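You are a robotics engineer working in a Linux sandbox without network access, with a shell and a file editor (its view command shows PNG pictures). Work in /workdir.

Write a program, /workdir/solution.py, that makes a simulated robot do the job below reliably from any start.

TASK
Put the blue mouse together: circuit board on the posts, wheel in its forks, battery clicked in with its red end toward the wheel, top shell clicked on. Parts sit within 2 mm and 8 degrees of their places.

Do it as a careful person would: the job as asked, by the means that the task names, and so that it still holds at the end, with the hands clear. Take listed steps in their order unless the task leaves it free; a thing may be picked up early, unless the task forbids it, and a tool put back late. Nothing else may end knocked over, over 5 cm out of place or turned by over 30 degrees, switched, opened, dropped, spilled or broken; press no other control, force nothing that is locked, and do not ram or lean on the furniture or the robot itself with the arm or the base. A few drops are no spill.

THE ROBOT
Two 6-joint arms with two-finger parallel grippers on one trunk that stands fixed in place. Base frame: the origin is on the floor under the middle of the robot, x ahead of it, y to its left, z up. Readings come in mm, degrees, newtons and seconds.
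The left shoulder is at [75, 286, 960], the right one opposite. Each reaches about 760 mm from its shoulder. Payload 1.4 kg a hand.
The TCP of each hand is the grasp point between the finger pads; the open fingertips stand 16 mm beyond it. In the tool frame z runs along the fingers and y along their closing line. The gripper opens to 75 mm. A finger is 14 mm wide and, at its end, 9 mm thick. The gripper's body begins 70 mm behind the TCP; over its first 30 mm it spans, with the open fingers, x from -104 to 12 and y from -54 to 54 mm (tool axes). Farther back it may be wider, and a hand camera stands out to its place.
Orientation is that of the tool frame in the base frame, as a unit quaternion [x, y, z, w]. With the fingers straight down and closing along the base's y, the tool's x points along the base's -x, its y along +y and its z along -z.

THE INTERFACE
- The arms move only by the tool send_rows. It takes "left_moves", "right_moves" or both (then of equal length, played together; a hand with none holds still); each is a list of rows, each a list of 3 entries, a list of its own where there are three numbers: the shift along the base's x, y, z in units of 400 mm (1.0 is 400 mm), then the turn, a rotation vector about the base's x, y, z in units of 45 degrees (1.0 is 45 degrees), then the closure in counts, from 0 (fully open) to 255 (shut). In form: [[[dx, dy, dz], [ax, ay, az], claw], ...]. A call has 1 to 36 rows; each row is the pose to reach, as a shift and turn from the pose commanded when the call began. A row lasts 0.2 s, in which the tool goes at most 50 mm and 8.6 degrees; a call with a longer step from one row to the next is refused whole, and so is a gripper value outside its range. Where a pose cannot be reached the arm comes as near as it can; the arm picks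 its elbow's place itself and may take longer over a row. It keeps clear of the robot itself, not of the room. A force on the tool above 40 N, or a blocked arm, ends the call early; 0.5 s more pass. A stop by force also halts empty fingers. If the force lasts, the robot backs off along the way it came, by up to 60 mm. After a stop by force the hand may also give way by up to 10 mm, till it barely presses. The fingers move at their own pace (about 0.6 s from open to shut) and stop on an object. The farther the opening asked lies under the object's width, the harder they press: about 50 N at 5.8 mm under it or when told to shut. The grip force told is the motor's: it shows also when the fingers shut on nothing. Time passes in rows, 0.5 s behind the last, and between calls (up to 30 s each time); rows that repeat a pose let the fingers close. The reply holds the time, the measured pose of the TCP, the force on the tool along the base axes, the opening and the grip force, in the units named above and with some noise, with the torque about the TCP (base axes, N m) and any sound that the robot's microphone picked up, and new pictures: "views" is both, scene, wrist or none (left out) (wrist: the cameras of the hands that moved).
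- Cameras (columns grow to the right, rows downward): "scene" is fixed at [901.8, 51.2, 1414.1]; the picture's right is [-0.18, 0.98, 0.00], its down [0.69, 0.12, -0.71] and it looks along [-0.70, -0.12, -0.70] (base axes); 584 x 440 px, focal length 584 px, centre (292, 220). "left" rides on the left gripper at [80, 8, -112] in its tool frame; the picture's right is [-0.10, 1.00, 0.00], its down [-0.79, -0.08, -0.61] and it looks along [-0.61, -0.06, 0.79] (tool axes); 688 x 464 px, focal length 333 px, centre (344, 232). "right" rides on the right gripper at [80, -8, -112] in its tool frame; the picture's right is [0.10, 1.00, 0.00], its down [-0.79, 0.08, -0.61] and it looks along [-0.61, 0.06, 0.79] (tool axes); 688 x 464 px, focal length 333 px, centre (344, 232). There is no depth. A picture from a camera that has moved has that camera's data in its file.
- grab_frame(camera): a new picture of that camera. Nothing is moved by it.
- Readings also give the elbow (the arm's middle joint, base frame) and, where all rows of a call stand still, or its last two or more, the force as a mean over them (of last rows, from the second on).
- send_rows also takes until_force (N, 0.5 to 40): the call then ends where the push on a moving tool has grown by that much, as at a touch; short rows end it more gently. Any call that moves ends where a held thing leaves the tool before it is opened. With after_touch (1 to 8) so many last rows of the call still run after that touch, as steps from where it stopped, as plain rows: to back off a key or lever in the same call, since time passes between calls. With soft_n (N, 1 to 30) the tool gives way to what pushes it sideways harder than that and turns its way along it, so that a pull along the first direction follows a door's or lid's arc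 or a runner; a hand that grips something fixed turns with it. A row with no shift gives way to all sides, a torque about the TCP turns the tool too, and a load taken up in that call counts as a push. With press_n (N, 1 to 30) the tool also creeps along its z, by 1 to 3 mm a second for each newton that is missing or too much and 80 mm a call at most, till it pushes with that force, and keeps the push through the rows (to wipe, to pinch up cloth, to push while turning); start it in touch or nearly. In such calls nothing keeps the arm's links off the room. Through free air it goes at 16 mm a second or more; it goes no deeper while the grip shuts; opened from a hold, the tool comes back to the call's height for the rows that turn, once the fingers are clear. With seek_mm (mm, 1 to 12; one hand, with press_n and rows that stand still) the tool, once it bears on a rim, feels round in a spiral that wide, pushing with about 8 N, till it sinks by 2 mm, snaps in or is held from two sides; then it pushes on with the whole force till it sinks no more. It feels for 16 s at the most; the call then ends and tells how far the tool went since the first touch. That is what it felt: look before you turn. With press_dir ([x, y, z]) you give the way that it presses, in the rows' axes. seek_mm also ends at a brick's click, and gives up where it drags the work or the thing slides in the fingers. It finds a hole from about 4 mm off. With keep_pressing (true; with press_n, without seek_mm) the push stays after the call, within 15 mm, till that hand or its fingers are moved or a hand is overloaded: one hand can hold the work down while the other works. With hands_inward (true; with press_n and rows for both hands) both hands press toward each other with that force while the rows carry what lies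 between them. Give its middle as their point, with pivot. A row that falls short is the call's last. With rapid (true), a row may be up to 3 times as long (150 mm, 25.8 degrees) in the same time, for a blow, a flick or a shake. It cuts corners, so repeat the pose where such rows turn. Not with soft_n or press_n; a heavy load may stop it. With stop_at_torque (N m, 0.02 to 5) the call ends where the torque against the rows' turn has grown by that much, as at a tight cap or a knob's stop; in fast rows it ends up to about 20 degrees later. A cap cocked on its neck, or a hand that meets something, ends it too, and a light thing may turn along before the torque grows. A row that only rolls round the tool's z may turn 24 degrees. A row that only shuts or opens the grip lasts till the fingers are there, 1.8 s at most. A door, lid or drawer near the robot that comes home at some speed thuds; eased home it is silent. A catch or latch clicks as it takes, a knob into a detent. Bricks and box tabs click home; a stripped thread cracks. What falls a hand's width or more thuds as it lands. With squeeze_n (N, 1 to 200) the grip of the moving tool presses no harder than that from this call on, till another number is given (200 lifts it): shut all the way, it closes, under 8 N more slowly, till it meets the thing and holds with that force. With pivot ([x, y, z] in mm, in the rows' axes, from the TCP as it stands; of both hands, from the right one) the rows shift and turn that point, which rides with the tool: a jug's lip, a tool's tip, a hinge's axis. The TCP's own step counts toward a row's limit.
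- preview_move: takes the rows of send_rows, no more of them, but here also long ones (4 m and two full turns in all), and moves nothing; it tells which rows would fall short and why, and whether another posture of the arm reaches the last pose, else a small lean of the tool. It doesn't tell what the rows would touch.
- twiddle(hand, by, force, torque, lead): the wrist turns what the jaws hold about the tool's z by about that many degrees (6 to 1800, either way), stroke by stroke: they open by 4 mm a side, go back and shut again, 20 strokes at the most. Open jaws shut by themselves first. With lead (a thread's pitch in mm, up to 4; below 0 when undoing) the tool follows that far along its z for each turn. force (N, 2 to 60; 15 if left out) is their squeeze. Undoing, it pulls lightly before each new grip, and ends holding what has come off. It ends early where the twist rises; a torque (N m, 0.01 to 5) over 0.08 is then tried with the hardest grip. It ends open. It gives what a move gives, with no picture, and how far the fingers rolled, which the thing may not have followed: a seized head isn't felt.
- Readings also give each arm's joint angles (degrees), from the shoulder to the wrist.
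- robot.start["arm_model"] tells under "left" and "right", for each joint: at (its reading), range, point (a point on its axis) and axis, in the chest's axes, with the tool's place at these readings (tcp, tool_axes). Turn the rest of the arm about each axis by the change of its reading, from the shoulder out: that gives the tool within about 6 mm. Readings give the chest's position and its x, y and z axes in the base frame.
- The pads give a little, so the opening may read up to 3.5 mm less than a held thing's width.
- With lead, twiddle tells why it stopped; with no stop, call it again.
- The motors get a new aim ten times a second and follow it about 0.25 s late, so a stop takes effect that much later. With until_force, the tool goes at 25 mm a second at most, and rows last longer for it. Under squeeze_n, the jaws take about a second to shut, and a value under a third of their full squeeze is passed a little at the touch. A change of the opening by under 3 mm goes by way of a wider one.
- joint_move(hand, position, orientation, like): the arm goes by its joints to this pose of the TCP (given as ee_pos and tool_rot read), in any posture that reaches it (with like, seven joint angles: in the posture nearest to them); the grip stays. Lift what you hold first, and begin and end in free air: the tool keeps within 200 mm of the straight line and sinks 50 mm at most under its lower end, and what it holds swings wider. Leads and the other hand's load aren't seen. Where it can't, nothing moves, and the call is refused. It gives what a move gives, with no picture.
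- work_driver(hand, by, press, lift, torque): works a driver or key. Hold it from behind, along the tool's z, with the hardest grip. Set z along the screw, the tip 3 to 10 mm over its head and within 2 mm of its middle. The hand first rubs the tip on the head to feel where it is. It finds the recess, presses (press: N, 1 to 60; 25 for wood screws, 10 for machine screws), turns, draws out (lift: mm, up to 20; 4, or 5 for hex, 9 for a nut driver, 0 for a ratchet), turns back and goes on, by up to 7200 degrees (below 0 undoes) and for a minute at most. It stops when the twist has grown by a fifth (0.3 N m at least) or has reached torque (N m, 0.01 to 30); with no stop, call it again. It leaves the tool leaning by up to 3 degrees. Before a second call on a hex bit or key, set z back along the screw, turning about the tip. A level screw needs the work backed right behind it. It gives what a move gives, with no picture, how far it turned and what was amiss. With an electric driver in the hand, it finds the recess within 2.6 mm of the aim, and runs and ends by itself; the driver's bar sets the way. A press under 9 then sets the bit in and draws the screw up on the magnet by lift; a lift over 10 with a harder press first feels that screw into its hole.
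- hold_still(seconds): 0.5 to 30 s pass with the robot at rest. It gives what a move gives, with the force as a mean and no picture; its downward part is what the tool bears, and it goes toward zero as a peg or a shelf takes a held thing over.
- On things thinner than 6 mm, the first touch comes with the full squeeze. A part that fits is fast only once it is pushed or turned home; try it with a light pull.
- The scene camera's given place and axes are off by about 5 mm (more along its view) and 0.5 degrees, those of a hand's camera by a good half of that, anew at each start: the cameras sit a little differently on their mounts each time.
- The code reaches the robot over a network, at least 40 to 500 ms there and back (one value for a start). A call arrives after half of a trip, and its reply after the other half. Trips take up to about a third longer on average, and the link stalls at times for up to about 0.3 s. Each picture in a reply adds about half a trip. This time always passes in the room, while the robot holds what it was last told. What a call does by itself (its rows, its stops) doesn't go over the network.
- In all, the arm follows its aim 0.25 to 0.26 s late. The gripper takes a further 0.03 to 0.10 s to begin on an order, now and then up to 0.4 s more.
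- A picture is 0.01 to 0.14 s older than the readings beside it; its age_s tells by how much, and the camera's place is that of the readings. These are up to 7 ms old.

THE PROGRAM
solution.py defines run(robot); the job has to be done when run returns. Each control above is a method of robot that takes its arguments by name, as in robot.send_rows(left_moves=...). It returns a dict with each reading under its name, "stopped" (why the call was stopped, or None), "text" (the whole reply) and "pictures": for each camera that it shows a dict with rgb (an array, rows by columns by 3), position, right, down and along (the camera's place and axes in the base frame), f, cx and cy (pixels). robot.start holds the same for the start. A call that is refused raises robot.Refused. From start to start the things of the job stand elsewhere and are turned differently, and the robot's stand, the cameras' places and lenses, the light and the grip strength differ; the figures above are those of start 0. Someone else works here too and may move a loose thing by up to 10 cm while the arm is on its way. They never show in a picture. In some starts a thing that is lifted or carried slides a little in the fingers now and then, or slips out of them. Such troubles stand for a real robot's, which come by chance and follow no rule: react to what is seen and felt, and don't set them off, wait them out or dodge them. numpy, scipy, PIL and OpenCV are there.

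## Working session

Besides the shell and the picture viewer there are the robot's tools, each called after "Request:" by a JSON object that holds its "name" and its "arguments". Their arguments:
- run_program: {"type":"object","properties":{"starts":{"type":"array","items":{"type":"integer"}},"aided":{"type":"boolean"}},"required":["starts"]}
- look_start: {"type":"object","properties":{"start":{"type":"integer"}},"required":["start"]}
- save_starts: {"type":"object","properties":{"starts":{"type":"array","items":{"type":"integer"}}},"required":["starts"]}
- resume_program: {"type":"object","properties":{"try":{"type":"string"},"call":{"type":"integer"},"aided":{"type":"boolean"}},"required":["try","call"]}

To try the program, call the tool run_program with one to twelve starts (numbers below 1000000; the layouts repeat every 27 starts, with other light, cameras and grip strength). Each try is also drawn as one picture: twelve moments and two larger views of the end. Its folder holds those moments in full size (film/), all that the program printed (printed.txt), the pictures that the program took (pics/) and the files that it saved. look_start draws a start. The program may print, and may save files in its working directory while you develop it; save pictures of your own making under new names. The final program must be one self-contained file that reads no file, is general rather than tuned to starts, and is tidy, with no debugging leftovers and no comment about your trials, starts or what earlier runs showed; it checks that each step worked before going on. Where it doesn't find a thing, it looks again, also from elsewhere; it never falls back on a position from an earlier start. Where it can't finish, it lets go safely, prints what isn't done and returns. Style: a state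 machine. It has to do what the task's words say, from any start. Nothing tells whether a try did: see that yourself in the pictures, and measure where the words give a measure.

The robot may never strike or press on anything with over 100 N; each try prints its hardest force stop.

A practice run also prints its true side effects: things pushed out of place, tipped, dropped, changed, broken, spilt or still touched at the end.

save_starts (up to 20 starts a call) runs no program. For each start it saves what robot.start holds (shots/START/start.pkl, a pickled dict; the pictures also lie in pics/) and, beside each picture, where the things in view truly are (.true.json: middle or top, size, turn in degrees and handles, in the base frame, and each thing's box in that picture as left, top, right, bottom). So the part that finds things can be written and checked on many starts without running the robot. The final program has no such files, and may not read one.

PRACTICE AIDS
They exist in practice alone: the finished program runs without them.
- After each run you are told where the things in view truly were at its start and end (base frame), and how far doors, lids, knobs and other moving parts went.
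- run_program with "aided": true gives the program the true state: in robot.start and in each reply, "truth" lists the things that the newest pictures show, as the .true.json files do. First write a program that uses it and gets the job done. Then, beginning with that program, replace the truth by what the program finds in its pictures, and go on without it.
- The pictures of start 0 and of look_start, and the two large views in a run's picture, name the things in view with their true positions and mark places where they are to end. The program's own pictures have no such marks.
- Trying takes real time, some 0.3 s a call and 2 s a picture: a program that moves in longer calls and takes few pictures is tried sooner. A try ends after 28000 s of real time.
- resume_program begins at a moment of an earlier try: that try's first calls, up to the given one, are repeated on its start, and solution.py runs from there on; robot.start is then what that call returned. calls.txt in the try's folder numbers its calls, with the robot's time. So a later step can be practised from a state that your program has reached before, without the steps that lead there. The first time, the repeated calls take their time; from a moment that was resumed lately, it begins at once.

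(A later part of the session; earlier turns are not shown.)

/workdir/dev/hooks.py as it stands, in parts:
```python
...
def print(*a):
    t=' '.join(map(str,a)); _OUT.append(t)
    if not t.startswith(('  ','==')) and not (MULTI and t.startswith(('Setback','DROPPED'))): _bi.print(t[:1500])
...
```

View /workdir/runs/051_start415/film.png

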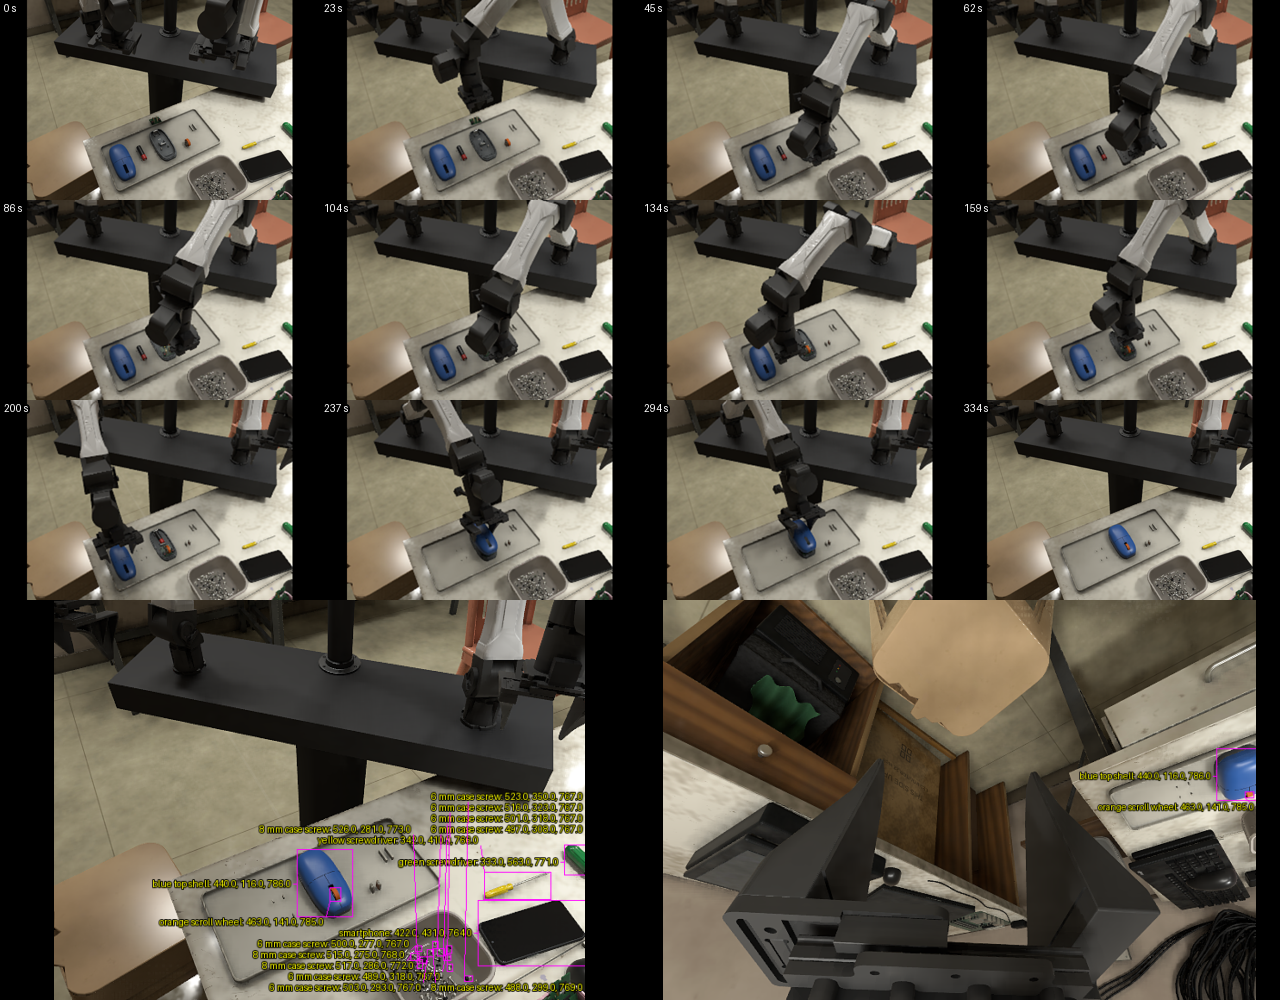

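Request:
{"name": "run_program", "arguments": {"starts": [417,418,419,420,421,422,423,424,425,426,427,428]}}

```text
start 417: the program ran to its end; ended at 336 s after 201 calls; force stops 0; side effects: none; picture: runs/055_start417/film.png
truly, at the start (base frame, mm): mouse circuit board middle [420.0, -148.0, 769.0], turned -89.0 degrees; orange scroll wheel middle [421.0, 53.0, 777.0], turned -45.0 degrees; mouse battery middle [496.0, -72.0, 771.0], turned -45.0 degrees; blue top shell middle [541.0, -117.0, 778.0], turned -45.0 degrees; yellow screwdriver middle [342.0, 269.0, 766.0], turned 129.0 degrees; mouse bottom shell middle [445.0, -21.0, 772.0], turned -45.0 degrees; shallow service tray middle [449.0, -25.0, 770.0], turned -45.0 degrees; 8 mm case screw middle [488.0, 157.0, 769.0], turned -135.0 degrees; 6 mm case screw middle [503.0, 152.0, 767.0], turned -123.0 degrees; 8 mm case screw middle [513.0, 118.0, 767.0], turned 60.0 degrees; 8 mm case screw middle [517.0, 123.0, 767.0], turned -108.0 degrees; 8 mm case screw middle [515.0, 133.0, 768.0], turned 166.0 degrees; 6 mm case screw middle [501.0, 177.0, 767.0], turned 51.0 degrees; 8 mm case screw middle [517.0, 144.0, 772.0], turned 153.0 degrees; 8 mm case screw middle [526.0, 140.0, 773.0], turned -108.0 degrees; 8 mm case screw middle [529.0, 143.0, 772.0], turned -133.0 degrees
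truly, at the end (base frame, mm): mouse circuit board middle [466.0, -3.0, 779.0], turned -45.0 degrees; orange scroll wheel middle [470.0, 1.0, 785.0], turned -45.0 degrees; mouse battery middle [430.0, -39.0, 775.0], turned -45.0 degrees; blue top shell middle [445.0, -23.0, 786.0], turned -44.0 degrees; green screwdriver middle [333.0, 421.0, 771.0], turned 43.0 degrees; yellow screwdriver middle [342.0, 269.0, 766.0], turned 129.0 degrees; eraser middle [424.0, 379.0, 764.0], turned -43.0 degrees; smartphone middle [422.0, 289.0, 764.0], turned -55.0 degrees; wired mouse middle [497.0, 381.0, 779.0], turned -57.0 degrees; 6 mm case screw middle [501.0, 177.0, 767.0], turned 51.0 degrees; 8 mm case screw middle [488.0, 157.0, 769.0], turned -135.0 degrees; 6 mm case screw middle [523.0, 209.0, 767.0], turned 36.0 degrees; 6 mm case screw middle [516.0, 182.0, 767.0], turned -83.0 degrees; 6 mm case screw middle [503.0, 152.0, 767.0], turned -123.0 degrees; 6 mm case screw middle [532.0, 186.0, 767.0], turned 125.0 degrees; 6 mm case screw middle [540.0, 190.0, 767.0], turned 36.0 degrees
truly, parts that move: bench drawer slides from 0 (shut) to 300 (open) mm: 0 at the start, 0 to 0 on the way, 0 at the end
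Setback with the top shell: there was no room for a finger beside it.
The mouse is put together.

start 418: the program ran to its end; ended at 388 s after 227 calls; force stops 0; side effects: none; picture: runs/055_start418/film.png
truly, at the start (base frame, mm): mouse circuit board middle [312.0, -16.0, 777.0], turned 38.0 degrees; orange scroll wheel middle [421.0, 53.0, 777.0], turned -45.0 degrees; mouse battery middle [496.0, -72.0, 771.0], turned -45.0 degrees; blue top shell middle [541.0, -116.0, 778.0], turned -45.0 degrees; mouse bottom shell middle [445.0, -21.0, 772.0], turned -45.0 degrees; shallow service tray middle [449.0, -25.0, 770.0], turned -45.0 degrees; yellow screwdriver middle [342.0, 269.0, 766.0], turned 129.0 degrees; smartphone middle [422.0, 289.0, 764.0], turned -55.0 degrees; green screwdriver middle [333.0, 422.0, 771.0], turned 43.0 degrees; screw tub middle [535.0, 156.0, 787.0], turned -45.0 degrees; 6 mm case screw middle [523.0, 209.0, 767.0], turned 36.0 degrees; 6 mm case screw middle [532.0, 186.0, 767.0], turned 125.0 degrees; bench drawer middle [428.0, 53.0, 661.0], slid to 0.0 (shut 0.0, open 300.0); 6 mm case screw middle [544.0, 171.0, 772.0], turned 114.0 degrees; 8 mm case screw middle [558.0, 167.0, 772.0], turned 160.0 degrees; eraser middle [424.0, 379.0, 764.0], turned -43.0 degrees
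truly, at the end (base frame, mm): mouse circuit board middle [465.0, -2.0, 779.0], turned -45.0 degrees; orange scroll wheel middle [469.0, 2.0, 785.0], turned -45.0 degrees; mouse battery middle [430.0, -37.0, 774.0], turned -45.0 degrees; blue top shell middle [445.0, -21.0, 786.0], turned -45.0 degrees; green screwdriver middle [333.0, 422.0, 771.0], turned 43.0 degrees; keyboard receiver middle [251.0, 513.0, 789.0], turned 138.0 degrees; monitor plug middle [313.0, 500.0, 767.0], turned 34.0 degrees; yellow screwdriver middle [342.0, 269.0, 766.0], turned 129.0 degrees; eraser middle [424.0, 379.0, 764.0], turned -43.0 degrees; smartphone middle [422.0, 289.0, 764.0], turned -55.0 degrees; keypad phone middle [447.0, 443.0, 766.0], turned -58.0 degrees; wired mouse middle [497.0, 381.0, 779.0], turned -57.0 degrees; memory stick middle [574.0, 309.0, 823.0], turned -130.0 degrees; fitted mainboard middle [208.0, 658.0, 788.0], turned -42.0 degrees; memory stick middle [589.0, 325.0, 817.0], turned -124.0 degrees; memory stick middle [586.0, 311.0, 820.0], turned 51.0 degrees
truly, parts that move: bench drawer slides from 0 (shut) to 300 (open) mm: 0 at the start, 0 to 0 on the way, 0 at the end
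Setback with the circuit board: it has stopped 5 mm above its seat.
Setback with the top shell: there was no room for a finger beside it.
The mouse is put together.

start 419: the program ran to its end; ended at 346 s after 190 calls; force stops 0; side effects: none; picture: runs/055_start419/film.png
truly, at the start (base frame, mm): mouse circuit board middle [345.0, 80.0, 776.0], turned 98.0 degrees; orange scroll wheel middle [456.0, 18.0, 777.0], turned -45.0 degrees; mouse battery middle [531.0, -107.0, 771.0], turned -45.0 degrees; blue top shell middle [576.0, -152.0, 778.0], turned -45.0 degrees; yellow screwdriver middle [377.0, 234.0, 766.0], turned 129.0 degrees; mouse bottom shell middle [481.0, -57.0, 772.0], turned -45.0 degrees; shallow service tray middle [484.0, -60.0, 770.0], turned -45.0 degrees; smartphone middle [457.0, 254.0, 764.0], turned -55.0 degrees; green screwdriver middle [368.0, 386.0, 771.0], turned 43.0 degrees; screw tub middle [570.0, 120.0, 787.0], turned -45.0 degrees; bench drawer middle [463.0, 18.0, 661.0], slid to 0.0 (shut 0.0, open 300.0); 6 mm case screw middle [558.0, 173.0, 767.0], turned 36.0 degrees; eraser middle [460.0, 344.0, 764.0], turned -43.0 degrees; memory stick middle [609.0, 274.0, 823.0], turned -130.0 degrees; wired mouse middle [532.0, 346.0, 779.0], turned -57.0 degrees; memory stick middle [639.0, 246.0, 827.0], turned 51.0 degrees
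truly, at the end (base frame, mm): mouse circuit board middle [503.0, -37.0, 779.0], turned -46.0 degrees; orange scroll wheel middle [508.0, -33.0, 785.0], turned -46.0 degrees; mouse battery middle [467.0, -72.0, 774.0], turned -46.0 degrees; blue top shell middle [482.0, -57.0, 786.0], turned -45.0 degrees; green screwdriver middle [368.0, 386.0, 771.0], turned 43.0 degrees; keyboard receiver middle [286.0, 477.0, 789.0], turned 138.0 degrees; monitor plug middle [349.0, 465.0, 767.0], turned 34.0 degrees; processor cooler middle [224.0, 589.0, 802.0], turned -42.0 degrees; eraser middle [460.0, 344.0, 764.0], turned -43.0 degrees; yellow screwdriver middle [377.0, 234.0, 766.0], turned 129.0 degrees; smartphone middle [457.0, 254.0, 764.0], turned -55.0 degrees; keypad phone middle [482.0, 407.0, 766.0], turned -58.0 degrees; fitted mainboard middle [244.0, 623.0, 788.0], turned -42.0 degrees; wired mouse middle [532.0, 346.0, 779.0], turned -57.0 degrees; mains connector middle [441.0, 565.0, 769.0], turned 45.0 degrees; memory stick middle [503.0, 481.0, 762.0], turned -101.0 degrees
truly, parts that move: bench drawer slides from 0 (shut) to 300 (open) mm: 0 at the start, 0 to 0 on the way, 0 at the end
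The mouse is put together.

start 420: the program ran to its end; ended at 288 s after 174 calls; force stops 0; side effects: none; picture: runs/055_start420/film.png
truly, at the start (base frame, mm): mouse circuit board middle [285.0, 63.0, 777.0], turned -68.0 degrees; orange scroll wheel middle [350.0, 124.0, 777.0], turned -45.0 degrees; mouse battery middle [425.0, -1.0, 771.0], turned -45.0 degrees; blue top shell middle [470.0, -46.0, 778.0], turned -45.0 degrees; mouse bottom shell middle [375.0, 50.0, 772.0], turned -45.0 degrees; shallow service tray middle [378.0, 46.0, 770.0], turned -45.0 degrees; 6 mm case screw middle [426.0, 238.0, 767.0], turned 163.0 degrees; 8 mm case screw middle [446.0, 215.0, 772.0], turned 153.0 degrees; yellow screwdriver middle [271.0, 340.0, 766.0], turned 129.0 degrees; 6 mm case screw middle [433.0, 233.0, 768.0], turned 48.0 degrees; 8 mm case screw middle [456.0, 211.0, 773.0], turned -108.0 degrees; 6 mm case screw middle [431.0, 248.0, 767.0], turned 51.0 degrees; 6 mm case screw middle [445.0, 220.0, 767.0], turned -33.0 degrees; screw tub middle [464.0, 226.0, 787.0], turned -45.0 degrees; 6 mm case screw middle [452.0, 227.0, 767.0], turned 164.0 degrees; 6 mm case screw middle [450.0, 239.0, 767.0], turned 91.0 degrees
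truly, at the end (base frame, mm): orange scroll wheel middle [396.0, 72.0, 785.0], turned -45.0 degrees; blue top shell middle [372.0, 48.0, 786.0], turned -45.0 degrees; yellow screwdriver middle [271.0, 340.0, 766.0], turned 129.0 degrees; green screwdriver middle [262.0, 492.0, 771.0], turned 43.0 degrees; smartphone middle [351.0, 360.0, 764.0], turned -55.0 degrees; eraser middle [353.0, 450.0, 764.0], turned -43.0 degrees; wired mouse middle [426.0, 452.0, 779.0], turned -57.0 degrees; memory stick middle [503.0, 380.0, 823.0], turned -130.0 degrees; keypad phone middle [376.0, 514.0, 766.0], turned -58.0 degrees; monitor plug middle [242.0, 571.0, 767.0], turned 34.0 degrees; memory stick middle [515.0, 382.0, 820.0], turned 51.0 degrees; keyboard receiver middle [180.0, 583.0, 789.0], turned 138.0 degrees; memory stick middle [518.0, 396.0, 817.0], turned -124.0 degrees; memory stick middle [533.0, 352.0, 827.0], turned 52.0 degrees; memory stick middle [525.0, 404.0, 814.0], turned -124.0 degrees; screw tub middle [464.0, 226.0, 787.0], turned -45.0 degrees
truly, parts that move: bench drawer slides from 0 (shut) to 300 (open) mm: 0 at the start, 0 to 0 on the way, 0 at the end
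The mouse is put together.

start 421: the program ran to its end; ended at 275 s after 175 calls; force stops 0; side effects: none; picture: runs/055_start421/film.png
truly, at the start (base frame, mm): mouse circuit board middle [310.0, 29.0, 778.0], turned 27.0 degrees; orange scroll wheel middle [386.0, 89.0, 777.0], turned -45.0 degrees; mouse battery middle [461.0, -36.0, 771.0], turned -45.0 degrees; blue top shell middle [506.0, -81.0, 778.0], turned -45.0 degrees; mouse bottom shell middle [410.0, 14.0, 772.0], turned -45.0 degrees; shallow service tray middle [414.0, 11.0, 770.0], turned -45.0 degrees; yellow screwdriver middle [307.0, 304.0, 766.0], turned 129.0 degrees; 8 mm case screw middle [453.0, 193.0, 769.0], turned -135.0 degrees; 6 mm case screw middle [464.0, 171.0, 767.0], turned -145.0 degrees; 6 mm case screw middle [453.0, 212.0, 767.0], turned 114.0 degrees; 8 mm case screw middle [478.0, 153.0, 767.0], turned 60.0 degrees; 8 mm case screw middle [482.0, 179.0, 772.0], turned 153.0 degrees; 8 mm case screw middle [482.0, 158.0, 767.0], turned -108.0 degrees; 6 mm case screw middle [466.0, 212.0, 767.0], turned 51.0 degrees; 8 mm case screw middle [491.0, 175.0, 773.0], turned -108.0 degrees; 8 mm case screw middle [494.0, 179.0, 772.0], turned -133.0 degrees
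truly, at the end (base frame, mm): mouse circuit board middle [429.0, 36.0, 779.0], turned -45.0 degrees; orange scroll wheel middle [434.0, 41.0, 785.0], turned -45.0 degrees; mouse battery middle [394.0, 0.0, 774.0], turned -45.0 degrees; blue top shell middle [410.0, 16.0, 786.0], turned -45.0 degrees; green screwdriver middle [298.0, 457.0, 771.0], turned 43.0 degrees; yellow screwdriver middle [307.0, 304.0, 766.0], turned 129.0 degrees; smartphone middle [387.0, 325.0, 764.0], turned -55.0 degrees; eraser middle [389.0, 414.0, 764.0], turned -43.0 degrees; keypad phone middle [412.0, 478.0, 766.0], turned -58.0 degrees; wired mouse middle [462.0, 416.0, 779.0], turned -57.0 degrees; memory stick middle [538.0, 344.0, 823.0], turned -130.0 degrees; 6 mm case screw middle [453.0, 212.0, 767.0], turned 114.0 degrees; memory stick middle [551.0, 346.0, 820.0], turned 51.0 degrees; memory stick middle [553.0, 361.0, 817.0], turned -124.0 degrees; 6 mm case screw middle [466.0, 212.0, 767.0], turned 51.0 degrees; 8 mm case screw middle [453.0, 193.0, 769.0], turned -135.0 degrees
truly, parts that move: bench drawer slides from 0 (shut) to 300 (open) mm: 0 at the start, 0 to 0 on the way, 0 at the end
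The mouse is put together.

start 422: the program ran to its end; ended at 329 s after 211 calls; force stops 0; side effects: none; picture: runs/055_start422/film.png
truly, at the start (base frame, mm): mouse circuit board middle [335.0, 260.0, 779.0], turned -23.0 degrees; orange scroll wheel middle [386.0, 159.0, 777.0], turned -45.0 degrees; mouse battery middle [461.0, 34.0, 771.0], turned -45.0 degrees; blue top shell middle [506.0, -10.0, 778.0], turned -45.0 degrees; yellow screwdriver middle [307.0, 375.0, 766.0], turned 129.0 degrees; 6 mm case screw middle [468.0, 268.0, 768.0], turned 48.0 degrees; smartphone middle [387.0, 395.0, 764.0], turned -55.0 degrees; 8 mm case screw middle [481.0, 250.0, 772.0], turned 153.0 degrees; 8 mm case screw middle [491.0, 246.0, 773.0], turned -108.0 degrees; 6 mm case screw middle [481.0, 288.0, 767.0], turned -83.0 degrees; 6 mm case screw middle [485.0, 274.0, 767.0], turned 91.0 degrees; screw tub middle [499.0, 262.0, 787.0], turned -45.0 degrees; 6 mm case screw middle [487.0, 263.0, 767.0], turned 164.0 degrees; 8 mm case screw middle [491.0, 258.0, 770.0], turned 55.0 degrees; 6 mm case screw middle [491.0, 275.0, 768.0], turned -177.0 degrees; 8 mm case screw middle [502.0, 256.0, 773.0], turned 155.0 degrees
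truly, at the end (base frame, mm): orange scroll wheel middle [435.0, 108.0, 785.0], turned -46.0 degrees; blue top shell middle [410.0, 85.0, 786.0], turned -46.0 degrees; yellow screwdriver middle [307.0, 375.0, 766.0], turned 129.0 degrees; green screwdriver middle [297.0, 528.0, 771.0], turned 43.0 degrees; smartphone middle [387.0, 395.0, 764.0], turned -55.0 degrees; eraser middle [389.0, 485.0, 764.0], turned -43.0 degrees; wired mouse middle [462.0, 487.0, 779.0], turned -57.0 degrees; memory stick middle [538.0, 415.0, 823.0], turned -130.0 degrees; keyboard receiver middle [216.0, 619.0, 789.0], turned 138.0 degrees; keypad phone middle [411.0, 549.0, 766.0], turned -58.0 degrees; monitor plug middle [278.0, 606.0, 767.0], turned 34.0 degrees; screw tub middle [499.0, 262.0, 787.0], turned -45.0 degrees; memory stick middle [551.0, 417.0, 820.0], turned 51.0 degrees; memory stick middle [553.0, 431.0, 817.0], turned -124.0 degrees; memory stick middle [568.0, 388.0, 827.0], turned 52.0 degrees; memory stick middle [560.0, 440.0, 814.0], turned -124.0 degrees
truly, parts that move: bench drawer slides from 0 (shut) to 300 (open) mm: 0 at the start, 0 to 0 on the way, 0 at the end
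Setback with the top shell: it has stopped 1 mm above its seat.
The mouse is put together.

start 423: the program ran to its end; ended at 325 s after 201 calls; force stops 0; side effects: none; picture: runs/055_start423/film.png
truly, at the start (base frame, mm): mouse circuit board middle [376.0, 87.0, 780.0], turned -143.0 degrees; orange scroll wheel middle [456.0, 159.0, 777.0], turned -45.0 degrees; mouse battery middle [531.0, 34.0, 771.0], turned -45.0 degrees; blue top shell middle [576.0, -11.0, 778.0], turned -45.0 degrees; mouse bottom shell middle [481.0, 85.0, 772.0], turned -45.0 degrees; shallow service tray middle [484.0, 81.0, 770.0], turned -45.0 degrees; yellow screwdriver middle [377.0, 375.0, 766.0], turned 129.0 degrees; screw tub middle [570.0, 262.0, 787.0], turned -45.0 degrees; 8 mm case screw middle [573.0, 256.0, 773.0], turned 155.0 degrees; bench drawer middle [463.0, 159.0, 661.0], slid to 0.0 (shut 0.0, open 300.0); smartphone middle [457.0, 395.0, 764.0], turned -55.0 degrees; green screwdriver middle [368.0, 528.0, 771.0], turned 43.0 degrees; eraser middle [460.0, 485.0, 764.0], turned -43.0 degrees; memory stick middle [609.0, 415.0, 823.0], turned -130.0 degrees; memory stick middle [639.0, 387.0, 827.0], turned 51.0 degrees; memory stick middle [621.0, 417.0, 820.0], turned 51.0 degrees
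truly, at the end (base frame, mm): orange scroll wheel middle [505.0, 110.0, 785.0], turned -44.0 degrees; blue top shell middle [480.0, 86.0, 786.0], turned -46.0 degrees; green screwdriver middle [368.0, 528.0, 771.0], turned 43.0 degrees; yellow screwdriver middle [377.0, 375.0, 766.0], turned 129.0 degrees; smartphone middle [457.0, 395.0, 764.0], turned -55.0 degrees; eraser middle [460.0, 485.0, 764.0], turned -43.0 degrees; keyboard receiver middle [286.0, 619.0, 789.0], turned 138.0 degrees; monitor plug middle [349.0, 606.0, 767.0], turned 34.0 degrees; wired mouse middle [532.0, 487.0, 779.0], turned -57.0 degrees; keypad phone middle [482.0, 549.0, 766.0], turned -58.0 degrees; screw tub middle [570.0, 262.0, 787.0], turned -45.0 degrees; memory stick middle [609.0, 415.0, 823.0], turned -130.0 degrees; memory stick middle [621.0, 417.0, 820.0], turned 51.0 degrees; memory stick middle [624.0, 431.0, 817.0], turned -124.0 degrees; memory stick middle [639.0, 387.0, 827.0], turned 51.0 degrees; mouse bottom shell middle [480.0, 86.0, 772.0], turned -45.0 degrees
truly, parts that move: bench drawer slides from 0 (shut) to 300 (open) mm: 0 at the start, 0 to 0 on the way, 0 at the end
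Setback with the top shell: there was no room for a finger beside it.
The mouse is put together.

start 424: the program ran to its end; ended at 305 s after 192 calls; force stops 0; side effects: none; picture: runs/055_start424/film.png
truly, at the start (base frame, mm): mouse circuit board middle [230.0, 164.0, 776.0], turned -138.0 degrees; orange scroll wheel middle [315.0, 89.0, 777.0], turned -45.0 degrees; mouse battery middle [390.0, -36.0, 771.0], turned -45.0 degrees; blue top shell middle [435.0, -81.0, 778.0], turned -45.0 degrees; 6 mm case screw middle [397.0, 187.0, 767.0], turned -123.0 degrees; 8 mm case screw middle [411.0, 179.0, 772.0], turned 153.0 degrees; 6 mm case screw middle [391.0, 202.0, 767.0], turned 163.0 degrees; 6 mm case screw middle [382.0, 212.0, 767.0], turned 114.0 degrees; 6 mm case screw middle [400.0, 181.0, 767.0], turned 129.0 degrees; 8 mm case screw middle [420.0, 175.0, 773.0], turned -108.0 degrees; 6 mm case screw middle [407.0, 175.0, 768.0], turned -98.0 degrees; 6 mm case screw middle [398.0, 197.0, 768.0], turned 48.0 degrees; 6 mm case screw middle [410.0, 185.0, 767.0], turned -33.0 degrees; 8 mm case screw middle [417.0, 171.0, 768.0], turned -75.0 degrees; screw tub middle [429.0, 191.0, 787.0], turned -45.0 degrees; 5 mm case screw middle [418.0, 162.0, 768.0], turned -9.0 degrees
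truly, at the end (base frame, mm): orange scroll wheel middle [360.0, 39.0, 785.0], turned -45.0 degrees; blue top shell middle [336.0, 15.0, 786.0], turned -45.0 degrees; smartphone middle [316.0, 325.0, 764.0], turned -55.0 degrees; yellow screwdriver middle [236.0, 304.0, 766.0], turned 129.0 degrees; green screwdriver middle [227.0, 457.0, 771.0], turned 43.0 degrees; eraser middle [318.0, 414.0, 764.0], turned -43.0 degrees; wired mouse middle [391.0, 416.0, 779.0], turned -57.0 degrees; memory stick middle [468.0, 344.0, 823.0], turned -130.0 degrees; keypad phone middle [341.0, 478.0, 766.0], turned -58.0 degrees; memory stick middle [480.0, 346.0, 820.0], turned 51.0 degrees; memory stick middle [483.0, 361.0, 817.0], turned -124.0 degrees; memory stick middle [489.0, 369.0, 814.0], turned -124.0 degrees; monitor plug middle [207.0, 535.0, 767.0], turned 34.0 degrees; memory stick middle [498.0, 317.0, 827.0], turned 51.0 degrees; memory stick middle [497.0, 377.0, 812.0], turned -124.0 degrees; keyboard receiver middle [145.0, 548.0, 789.0], turned 138.0 degrees
truly, parts that move: bench drawer slides from 0 (shut) to 300 (open) mm: 0 at the start, 0 to 0 on the way, 0 at the end
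Setback with the circuit board: it has stopped 6 mm above its seat.
The mouse is put together.

start 425: the program ran to its end; ended at 303 s after 193 calls; force stops 0; side effects: none; picture: runs/055_start425/film.png
truly, at the start (base frame, mm): mouse circuit board middle [342.0, 159.0, 778.0], turned -169.0 degrees; orange scroll wheel middle [386.0, 89.0, 777.0], turned -45.0 degrees; mouse battery middle [461.0, -36.0, 771.0], turned -45.0 degrees; blue top shell middle [506.0, -81.0, 778.0], turned -45.0 degrees; yellow screwdriver middle [307.0, 304.0, 766.0], turned 129.0 degrees; 6 mm case screw middle [469.0, 198.0, 768.0], turned 48.0 degrees; 8 mm case screw middle [482.0, 180.0, 772.0], turned 153.0 degrees; mouse bottom shell middle [410.0, 14.0, 772.0], turned -45.0 degrees; 8 mm case screw middle [491.0, 176.0, 773.0], turned -108.0 degrees; 6 mm case screw middle [481.0, 217.0, 767.0], turned -83.0 degrees; shallow service tray middle [414.0, 11.0, 770.0], turned -45.0 degrees; 6 mm case screw middle [485.0, 204.0, 767.0], turned 91.0 degrees; 6 mm case screw middle [487.0, 192.0, 767.0], turned 164.0 degrees; screw tub middle [499.0, 191.0, 787.0], turned -45.0 degrees; 8 mm case screw middle [491.0, 187.0, 770.0], turned 55.0 degrees; smartphone middle [387.0, 325.0, 764.0], turned -55.0 degrees
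truly, at the end (base frame, mm): mouse circuit board middle [425.0, 33.0, 779.0], turned -45.0 degrees; orange scroll wheel middle [429.0, 37.0, 785.0], turned -45.0 degrees; mouse battery middle [390.0, -3.0, 775.0], turned -45.0 degrees; blue top shell middle [406.0, 13.0, 786.0], turned -44.0 degrees; green screwdriver middle [297.0, 457.0, 771.0], turned 43.0 degrees; yellow screwdriver middle [307.0, 304.0, 766.0], turned 129.0 degrees; smartphone middle [387.0, 325.0, 764.0], turned -55.0 degrees; eraser middle [389.0, 415.0, 764.0], turned -43.0 degrees; keyboard receiver middle [216.0, 548.0, 789.0], turned 138.0 degrees; monitor plug middle [278.0, 535.0, 767.0], turned 34.0 degrees; keypad phone middle [411.0, 478.0, 766.0], turned -58.0 degrees; wired mouse middle [462.0, 417.0, 779.0], turned -57.0 degrees; memory stick middle [538.0, 345.0, 823.0], turned -130.0 degrees; memory stick middle [551.0, 346.0, 820.0], turned 51.0 degrees; memory stick middle [553.0, 361.0, 817.0], turned -124.0 degrees; memory stick middle [560.0, 369.0, 814.0], turned -124.0 degrees
truly, parts that move: bench drawer slides from 0 (shut) to 300 (open) mm: 0 at the start, 0 to 0 on the way, 0 at the end
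Setback with the circuit board: it has stopped 6 mm above its seat.
The mouse is put together.

start 426: the program ran to its end; ended at 289 s after 166 calls; force stops 0; side effects: none; picture: runs/055_start426/film.png
truly, at the start (base frame, mm): mouse circuit board middle [265.0, 168.0, 769.0], turned -65.0 degrees; orange scroll wheel middle [421.0, 124.0, 777.0], turned -45.0 degrees; mouse battery middle [496.0, -1.0, 771.0], turned -45.0 degrees; blue top shell middle [541.0, -46.0, 778.0], turned -45.0 degrees; yellow screwdriver middle [342.0, 340.0, 766.0], turned 129.0 degrees; mouse bottom shell middle [445.0, 50.0, 772.0], turned -45.0 degrees; shallow service tray middle [449.0, 46.0, 770.0], turned -45.0 degrees; smartphone middle [422.0, 360.0, 764.0], turned -55.0 degrees; screw tub middle [534.0, 226.0, 787.0], turned -45.0 degrees; green screwdriver middle [333.0, 492.0, 771.0], turned 43.0 degrees; bench drawer middle [428.0, 124.0, 661.0], slid to 0.0 (shut 0.0, open 300.0); eraser middle [424.0, 450.0, 764.0], turned -43.0 degrees; wired mouse middle [497.0, 452.0, 779.0], turned -57.0 degrees; keypad phone middle [447.0, 514.0, 766.0], turned -58.0 degrees
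truly, at the end (base frame, mm): mouse circuit board middle [466.0, 69.0, 779.0], turned -45.0 degrees; orange scroll wheel middle [470.0, 73.0, 785.0], turned -44.0 degrees; mouse battery middle [430.0, 34.0, 775.0], turned -45.0 degrees; blue top shell middle [446.0, 50.0, 786.0], turned -45.0 degrees; green screwdriver middle [333.0, 492.0, 771.0], turned 43.0 degrees; yellow screwdriver middle [342.0, 340.0, 766.0], turned 129.0 degrees; smartphone middle [422.0, 360.0, 764.0], turned -55.0 degrees; keyboard receiver middle [251.0, 583.0, 789.0], turned 138.0 degrees; eraser middle [424.0, 450.0, 764.0], turned -43.0 degrees; monitor plug middle [313.0, 571.0, 767.0], turned 34.0 degrees; keypad phone middle [447.0, 514.0, 766.0], turned -58.0 degrees; wired mouse middle [497.0, 452.0, 779.0], turned -57.0 degrees; screw tub middle [534.0, 226.0, 787.0], turned -45.0 degrees; processor cooler middle [188.0, 695.0, 802.0], turned -42.0 degrees; pink box middle [629.0, 386.0, 814.0], turned -40.0 degrees; mouse bottom shell middle [446.0, 50.0, 772.0], turned -45.0 degrees
truly, parts that move: bench drawer slides from 0 (shut) to 300 (open) mm: 0 at the start, 0 to 0 on the way, 0 at the end
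The mouse is put together.

start 427: the program ran to its end; ended at 324 s after 214 calls; force stops 0; side effects: none; picture: runs/055_start427/film.png
truly, at the start (base frame, mm): mouse circuit board middle [425.0, 272.0, 773.0], turned 26.0 degrees; orange scroll wheel middle [456.0, 230.0, 777.0], turned -45.0 degrees; mouse battery middle [531.0, 105.0, 771.0], turned -45.0 degrees; blue top shell middle [576.0, 60.0, 778.0], turned -45.0 degrees; yellow screwdriver middle [377.0, 446.0, 766.0], turned 129.0 degrees; mouse bottom shell middle [481.0, 156.0, 772.0], turned -45.0 degrees; shallow service tray middle [484.0, 152.0, 770.0], turned -45.0 degrees; smartphone middle [457.0, 466.0, 764.0], turned -55.0 degrees; screw tub middle [570.0, 333.0, 787.0], turned -45.0 degrees; 8 mm case screw middle [572.0, 342.0, 769.0], turned -70.0 degrees; green screwdriver middle [368.0, 598.0, 771.0], turned 43.0 degrees; bench drawer middle [463.0, 230.0, 661.0], slid to 0.0 (shut 0.0, open 300.0); 8 mm case screw middle [593.0, 344.0, 772.0], turned 160.0 degrees; 8 mm case screw middle [604.0, 342.0, 767.0], turned -87.0 degrees; eraser middle [459.0, 556.0, 764.0], turned -43.0 degrees; memory stick middle [609.0, 486.0, 823.0], turned -130.0 degrees
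truly, at the end (base frame, mm): orange scroll wheel middle [500.0, 179.0, 785.0], turned -46.0 degrees; blue top shell middle [476.0, 155.0, 786.0], turned -46.0 degrees; yellow screwdriver middle [377.0, 446.0, 766.0], turned 129.0 degrees; green screwdriver middle [368.0, 598.0, 771.0], turned 43.0 degrees; smartphone middle [457.0, 466.0, 764.0], turned -55.0 degrees; eraser middle [459.0, 556.0, 764.0], turned -43.0 degrees; mouse bottom shell middle [476.0, 155.0, 772.0], turned -45.0 degrees; screw tub middle [570.0, 333.0, 787.0], turned -45.0 degrees; shallow service tray middle [484.0, 152.0, 770.0], turned -45.0 degrees; 8 mm case screw middle [572.0, 342.0, 769.0], turned -70.0 degrees; wired mouse middle [532.0, 558.0, 779.0], turned -57.0 degrees; 8 mm case screw middle [593.0, 344.0, 772.0], turned 160.0 degrees; keypad phone middle [482.0, 620.0, 766.0], turned -58.0 degrees; memory stick middle [609.0, 486.0, 823.0], turned -130.0 degrees; bench drawer middle [463.0, 230.0, 661.0], slid to 0.0 (shut 0.0, open 300.0); 8 mm case screw middle [604.0, 342.0, 767.0], turned -87.0 degrees
truly, parts that move: bench drawer slides from 0 (shut) to 300 (open) mm: 0 at the start, 0 to 0 on the way, 0 at the end
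Setback with the top shell: the arm was stopped: stopped in row 6 (right hand): the arm was blocked; the commanded pose is now the measured one.
The mouse is put together.

start 428: the program ran to its end; ended at 635 s after 386 calls; force stops 0; side effects: none; picture: runs/055_start428/film.png
truly, at the start (base frame, mm): mouse circuit board middle [317.0, 84.0, 769.0], turned -166.0 degrees; orange scroll wheel middle [456.0, 18.0, 777.0], turned -45.0 degrees; mouse battery middle [531.0, -107.0, 771.0], turned -45.0 degrees; blue top shell middle [576.0, -152.0, 778.0], turned -45.0 degrees; yellow screwdriver middle [377.0, 234.0, 766.0], turned 129.0 degrees; smartphone middle [457.0, 254.0, 764.0], turned -55.0 degrees; green screwdriver middle [368.0, 386.0, 771.0], turned 43.0 degrees; 8 mm case screw middle [562.0, 105.0, 773.0], turned -108.0 degrees; mouse bottom shell middle [481.0, -57.0, 772.0], turned -45.0 degrees; screw tub middle [570.0, 120.0, 787.0], turned -45.0 degrees; 8 mm case screw middle [573.0, 115.0, 773.0], turned 155.0 degrees; shallow service tray middle [484.0, -60.0, 770.0], turned -45.0 degrees; eraser middle [460.0, 344.0, 764.0], turned -43.0 degrees; 8 mm case screw middle [593.0, 131.0, 772.0], turned 159.0 degrees; memory stick middle [609.0, 274.0, 823.0], turned -130.0 degrees; bench drawer middle [463.0, 18.0, 661.0], slid to 0.0 (shut 0.0, open 300.0)
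truly, at the end (base frame, mm): mouse circuit board middle [495.0, -41.0, 779.0], turned -46.0 degrees; orange scroll wheel middle [500.0, -38.0, 785.0], turned -46.0 degrees; mouse battery middle [459.0, -76.0, 774.0], turned -47.0 degrees; blue top shell middle [476.0, -60.0, 786.0], turned -46.0 degrees; green screwdriver middle [368.0, 386.0, 771.0], turned 43.0 degrees; keyboard receiver middle [286.0, 477.0, 789.0], turned 138.0 degrees; monitor plug middle [349.0, 465.0, 767.0], turned 34.0 degrees; cooler fan middle [224.0, 589.0, 822.0], turned to -0.0 degrees (shut 0.0, open 360.0); processor cooler middle [224.0, 589.0, 802.0], turned -42.0 degrees; eraser middle [460.0, 344.0, 764.0], turned -43.0 degrees; yellow screwdriver middle [377.0, 234.0, 766.0], turned 129.0 degrees; smartphone middle [457.0, 254.0, 764.0], turned -55.0 degrees; keypad phone middle [482.0, 407.0, 766.0], turned -58.0 degrees; fitted mainboard middle [244.0, 623.0, 788.0], turned -42.0 degrees; wired mouse middle [532.0, 346.0, 779.0], turned -57.0 degrees; memory stick middle [609.0, 274.0, 823.0], turned -130.0 degrees
truly, parts that move: bench drawer slides from 0 (shut) to 300 (open) mm: 0 at the start, 0 to 0 on the way, 0 at the end; cooler fan turns from 0 (shut) to 360 (open) degrees: -0 at the start, -0 to -0 on the way, -0 at the end
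Setback with the circuit board: it has stopped 7 mm above its seat.
Setback with the circuit board: it has stopped 8 mm above its seat.
Setback with the circuit board: it has stopped 4 mm above its seat.
Setback with the circuit board: it has stopped 7 mm above its seat.
Setback with the circuit board: it has stopped 7 mm above its seat.
Setback with the circuit board: it has stopped 7 mm above its seat.
Setback with the circuit board: it has stopped 5 mm above its seat.
Setback with the battery: it is not seen where it lay.
The mouse is put together.
```

```bash
cd /workdir; python3 - <<'E'
import cv2,numpy as np,glob
ims=[]
for s in range(417,429):
    best=None
    for f in sorted(glob.glob(f'runs/055_start{s}/pics/*.png'))[::-1]:
        if 'scene' in f: continue
        im=cv2.imread(f); h=cv2.cvtColor(im,cv2.COLOR_BGR2HSV).astype(int)
        red=(((h[...,0]<4)|(h[...,0]>174))&(h[...,1]>120)&(h[...,2]>50)).astype(np.uint8); org=((h[...,0]>6)&(h[...,0]<15)&(h[...,1]>150)&(h[...,2]>80)).astype(np.uint8)
        def big(m):
            n,l,st,c=cv2.connectedComponentsWithStats(cv2.morphologyEx(m,cv2.MORPH_OPEN,np.ones((3,3),np.uint8)))
            return (st[1:,4].max(),c[1+st[1:,4].argmax()]) if n>1 else (0,np.zeros(2))
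        (a,c),(b,d)=big(red),big(org)
        if a>200 and b>150 and np.linalg.norm(c-d)<110: best=f,im,c; break
    if best is None: ims.append(np.zeros((300,330,3),np.uint8)); print(s,'none'); continue
    f,im,c=best; im=(255*(im/255.)**.7).astype(np.uint8)
    im=cv2.warpAffine(im,np.array([[1.2,0,165-1.2*c[0]],[0,1.2,150-1.2*c[1]]]),(330,300),flags=cv2.INTER_CUBIC)
    cv2.putText(im,f'{s} '+f.split('/')[-1][:-4],(4,16),0,0.55,(0,255,255),2); ims.append(im)
cv2.imwrite('view/a.jpg',np.vstack([np.hstack(ims[i:i+4]) for i in range(0,12,4)]),[1,88])
E
md5sum solution.py dev/keep/solution_055.py runs/055_start428/solution.py
```

```text
420 none
422 none
424 none
427 none
48860602d3611dc9d99aba06d1cf88e6  solution.py
48860602d3611dc9d99aba06d1cf88e6  dev/keep/solution_055.py
48860602d3611dc9d99aba06d1cf88e6  runs/055_start428/solution.py
```

View /workdir/view/a.jpg

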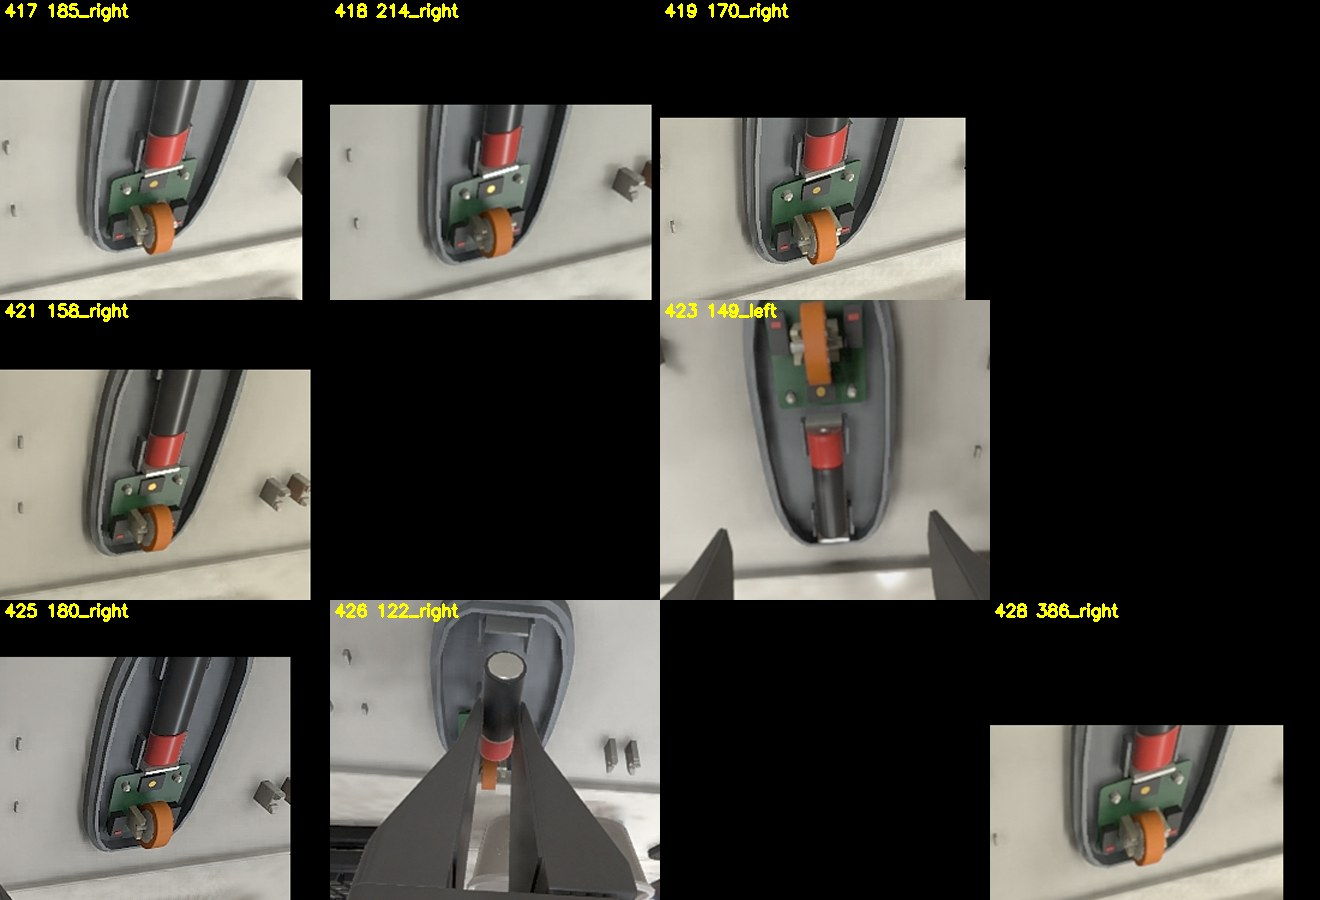

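```bash
cd /workdir; python3 - <<'E'
import cv2,numpy as np,glob
ims=[]
for s in (420,422,424,427):
    found=[]
    for f in sorted(glob.glob(f'runs/055_start{s}/pics/*.png'))[::-1]:
        if 'scene' in f: continue
        im=cv2.imread(f); h=cv2.cvtColor(im,cv2.COLOR_BGR2HSV).astype(int)
        red=(((h[...,0]<4)|(h[...,0]>170))&(h[...,1]>95)&(h[...,2]>50)).astype(np.uint8)
        n,l,st,c=cv2.connectedComponentsWithStats(cv2.morphologyEx(red,cv2.MORPH_OPEN,np.ones((3,3),np.uint8)))
        if n>1 and st[1:,4].max()>150: found.append((f,im,c[1+st[1:,4].argmax()]))
    for f,im,c in found[:2]:
        im=(255*(im/255.)**.7).astype(np.uint8)
        im=cv2.warpAffine(im,np.array([[1,0,150-c[0]],[0,1,150-c[1]]]),(300,300),flags=cv2.INTER_CUBIC)
        cv2.putText(im,f'{s} '+f.split('/')[-1][:-4],(4,16),0,0.55,(0,255,255),2); ims.append(im)
cv2.imwrite('view/a.jpg',np.vstack([np.hstack(ims[i::2]) for i in range(2)]),[1,88])
E
```

```text
(no output)
```

View /workdir/view/a.jpg

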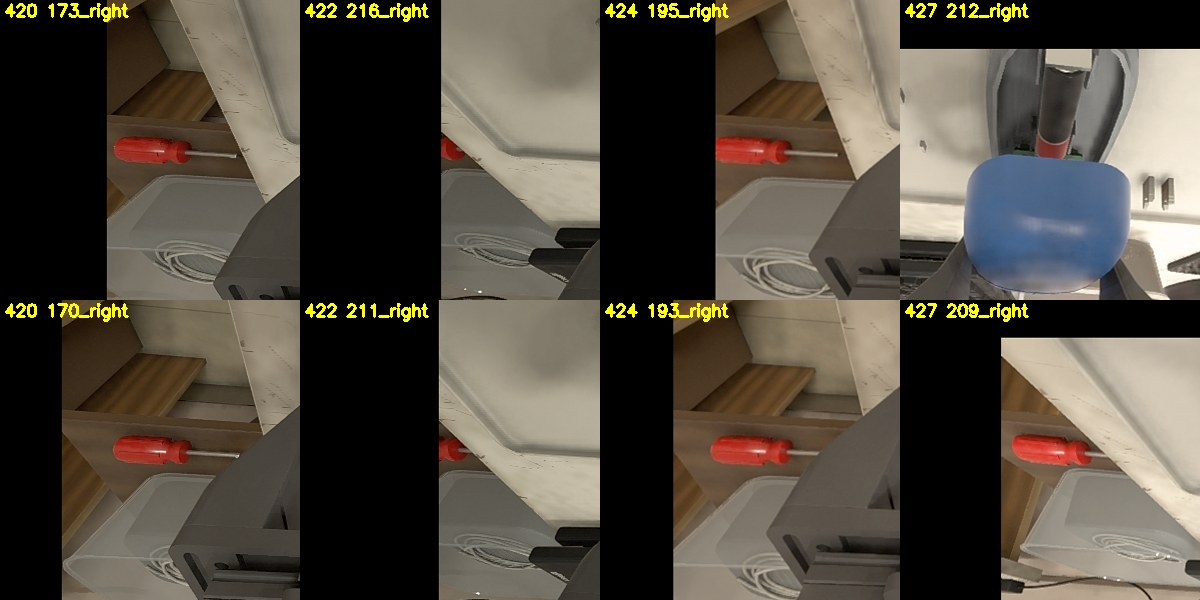

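```bash
cd /workdir; python3 - <<'E'
import cv2,numpy as np,glob
ims=[]
for s in (420,422,424):
    fs=[f for f in sorted(glob.glob(f'runs/055_start{s}/pics/*.png')) if 'scene' not in f]
    f=[f for f in fs if 'left' in f][-1]
    im=cv2.imread(f); im=(255*(im/255.)**.7).astype(np.uint8)[30:330,190:500]
    cv2.putText(im,f'{s} '+f.split('/')[-1][:-4],(4,16),0,0.55,(0,255,255),2); ims.append(im)
cv2.imwrite('view/a.jpg',np.hstack(ims),[1,90])
E
```

```text
(no output)
```

View /workdir/view/a.jpg

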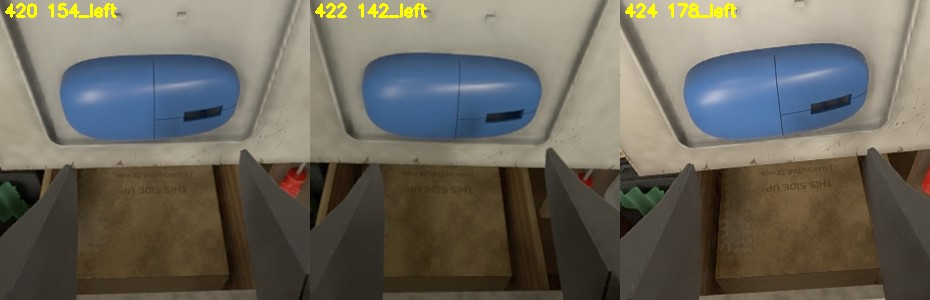

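```bash
cd /workdir; python3 - <<'E'
import cv2,numpy as np,glob
ims=[]
for s in (420,422,424):
    fs=[f for f in sorted(glob.glob(f'runs/055_start{s}/pics/*.png')) if 'scene' not in f]
    f=[f for f in fs if 'left' in f][-2]
    im=cv2.imread(f); im=(255*(im/255.)**.7).astype(np.uint8)[10:310,190:500]
    cv2.putText(im,f'{s} '+f.split('/')[-1][:-4],(4,16),0,0.55,(0,255,255),2); ims.append(im)
cv2.imwrite('view/a.jpg',np.hstack(ims),[1,90])
E
```

```text
(no output)
```

View /workdir/view/a.jpg

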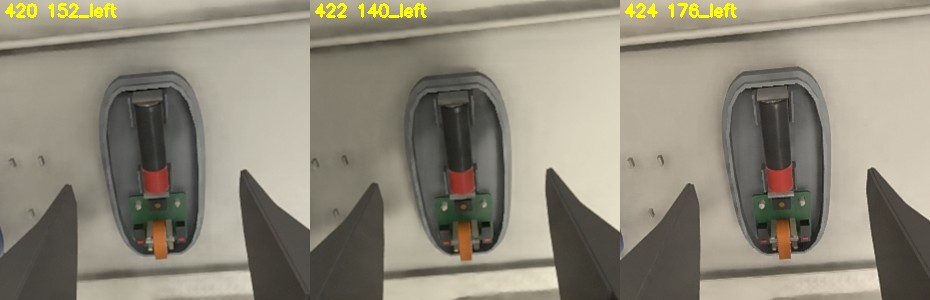

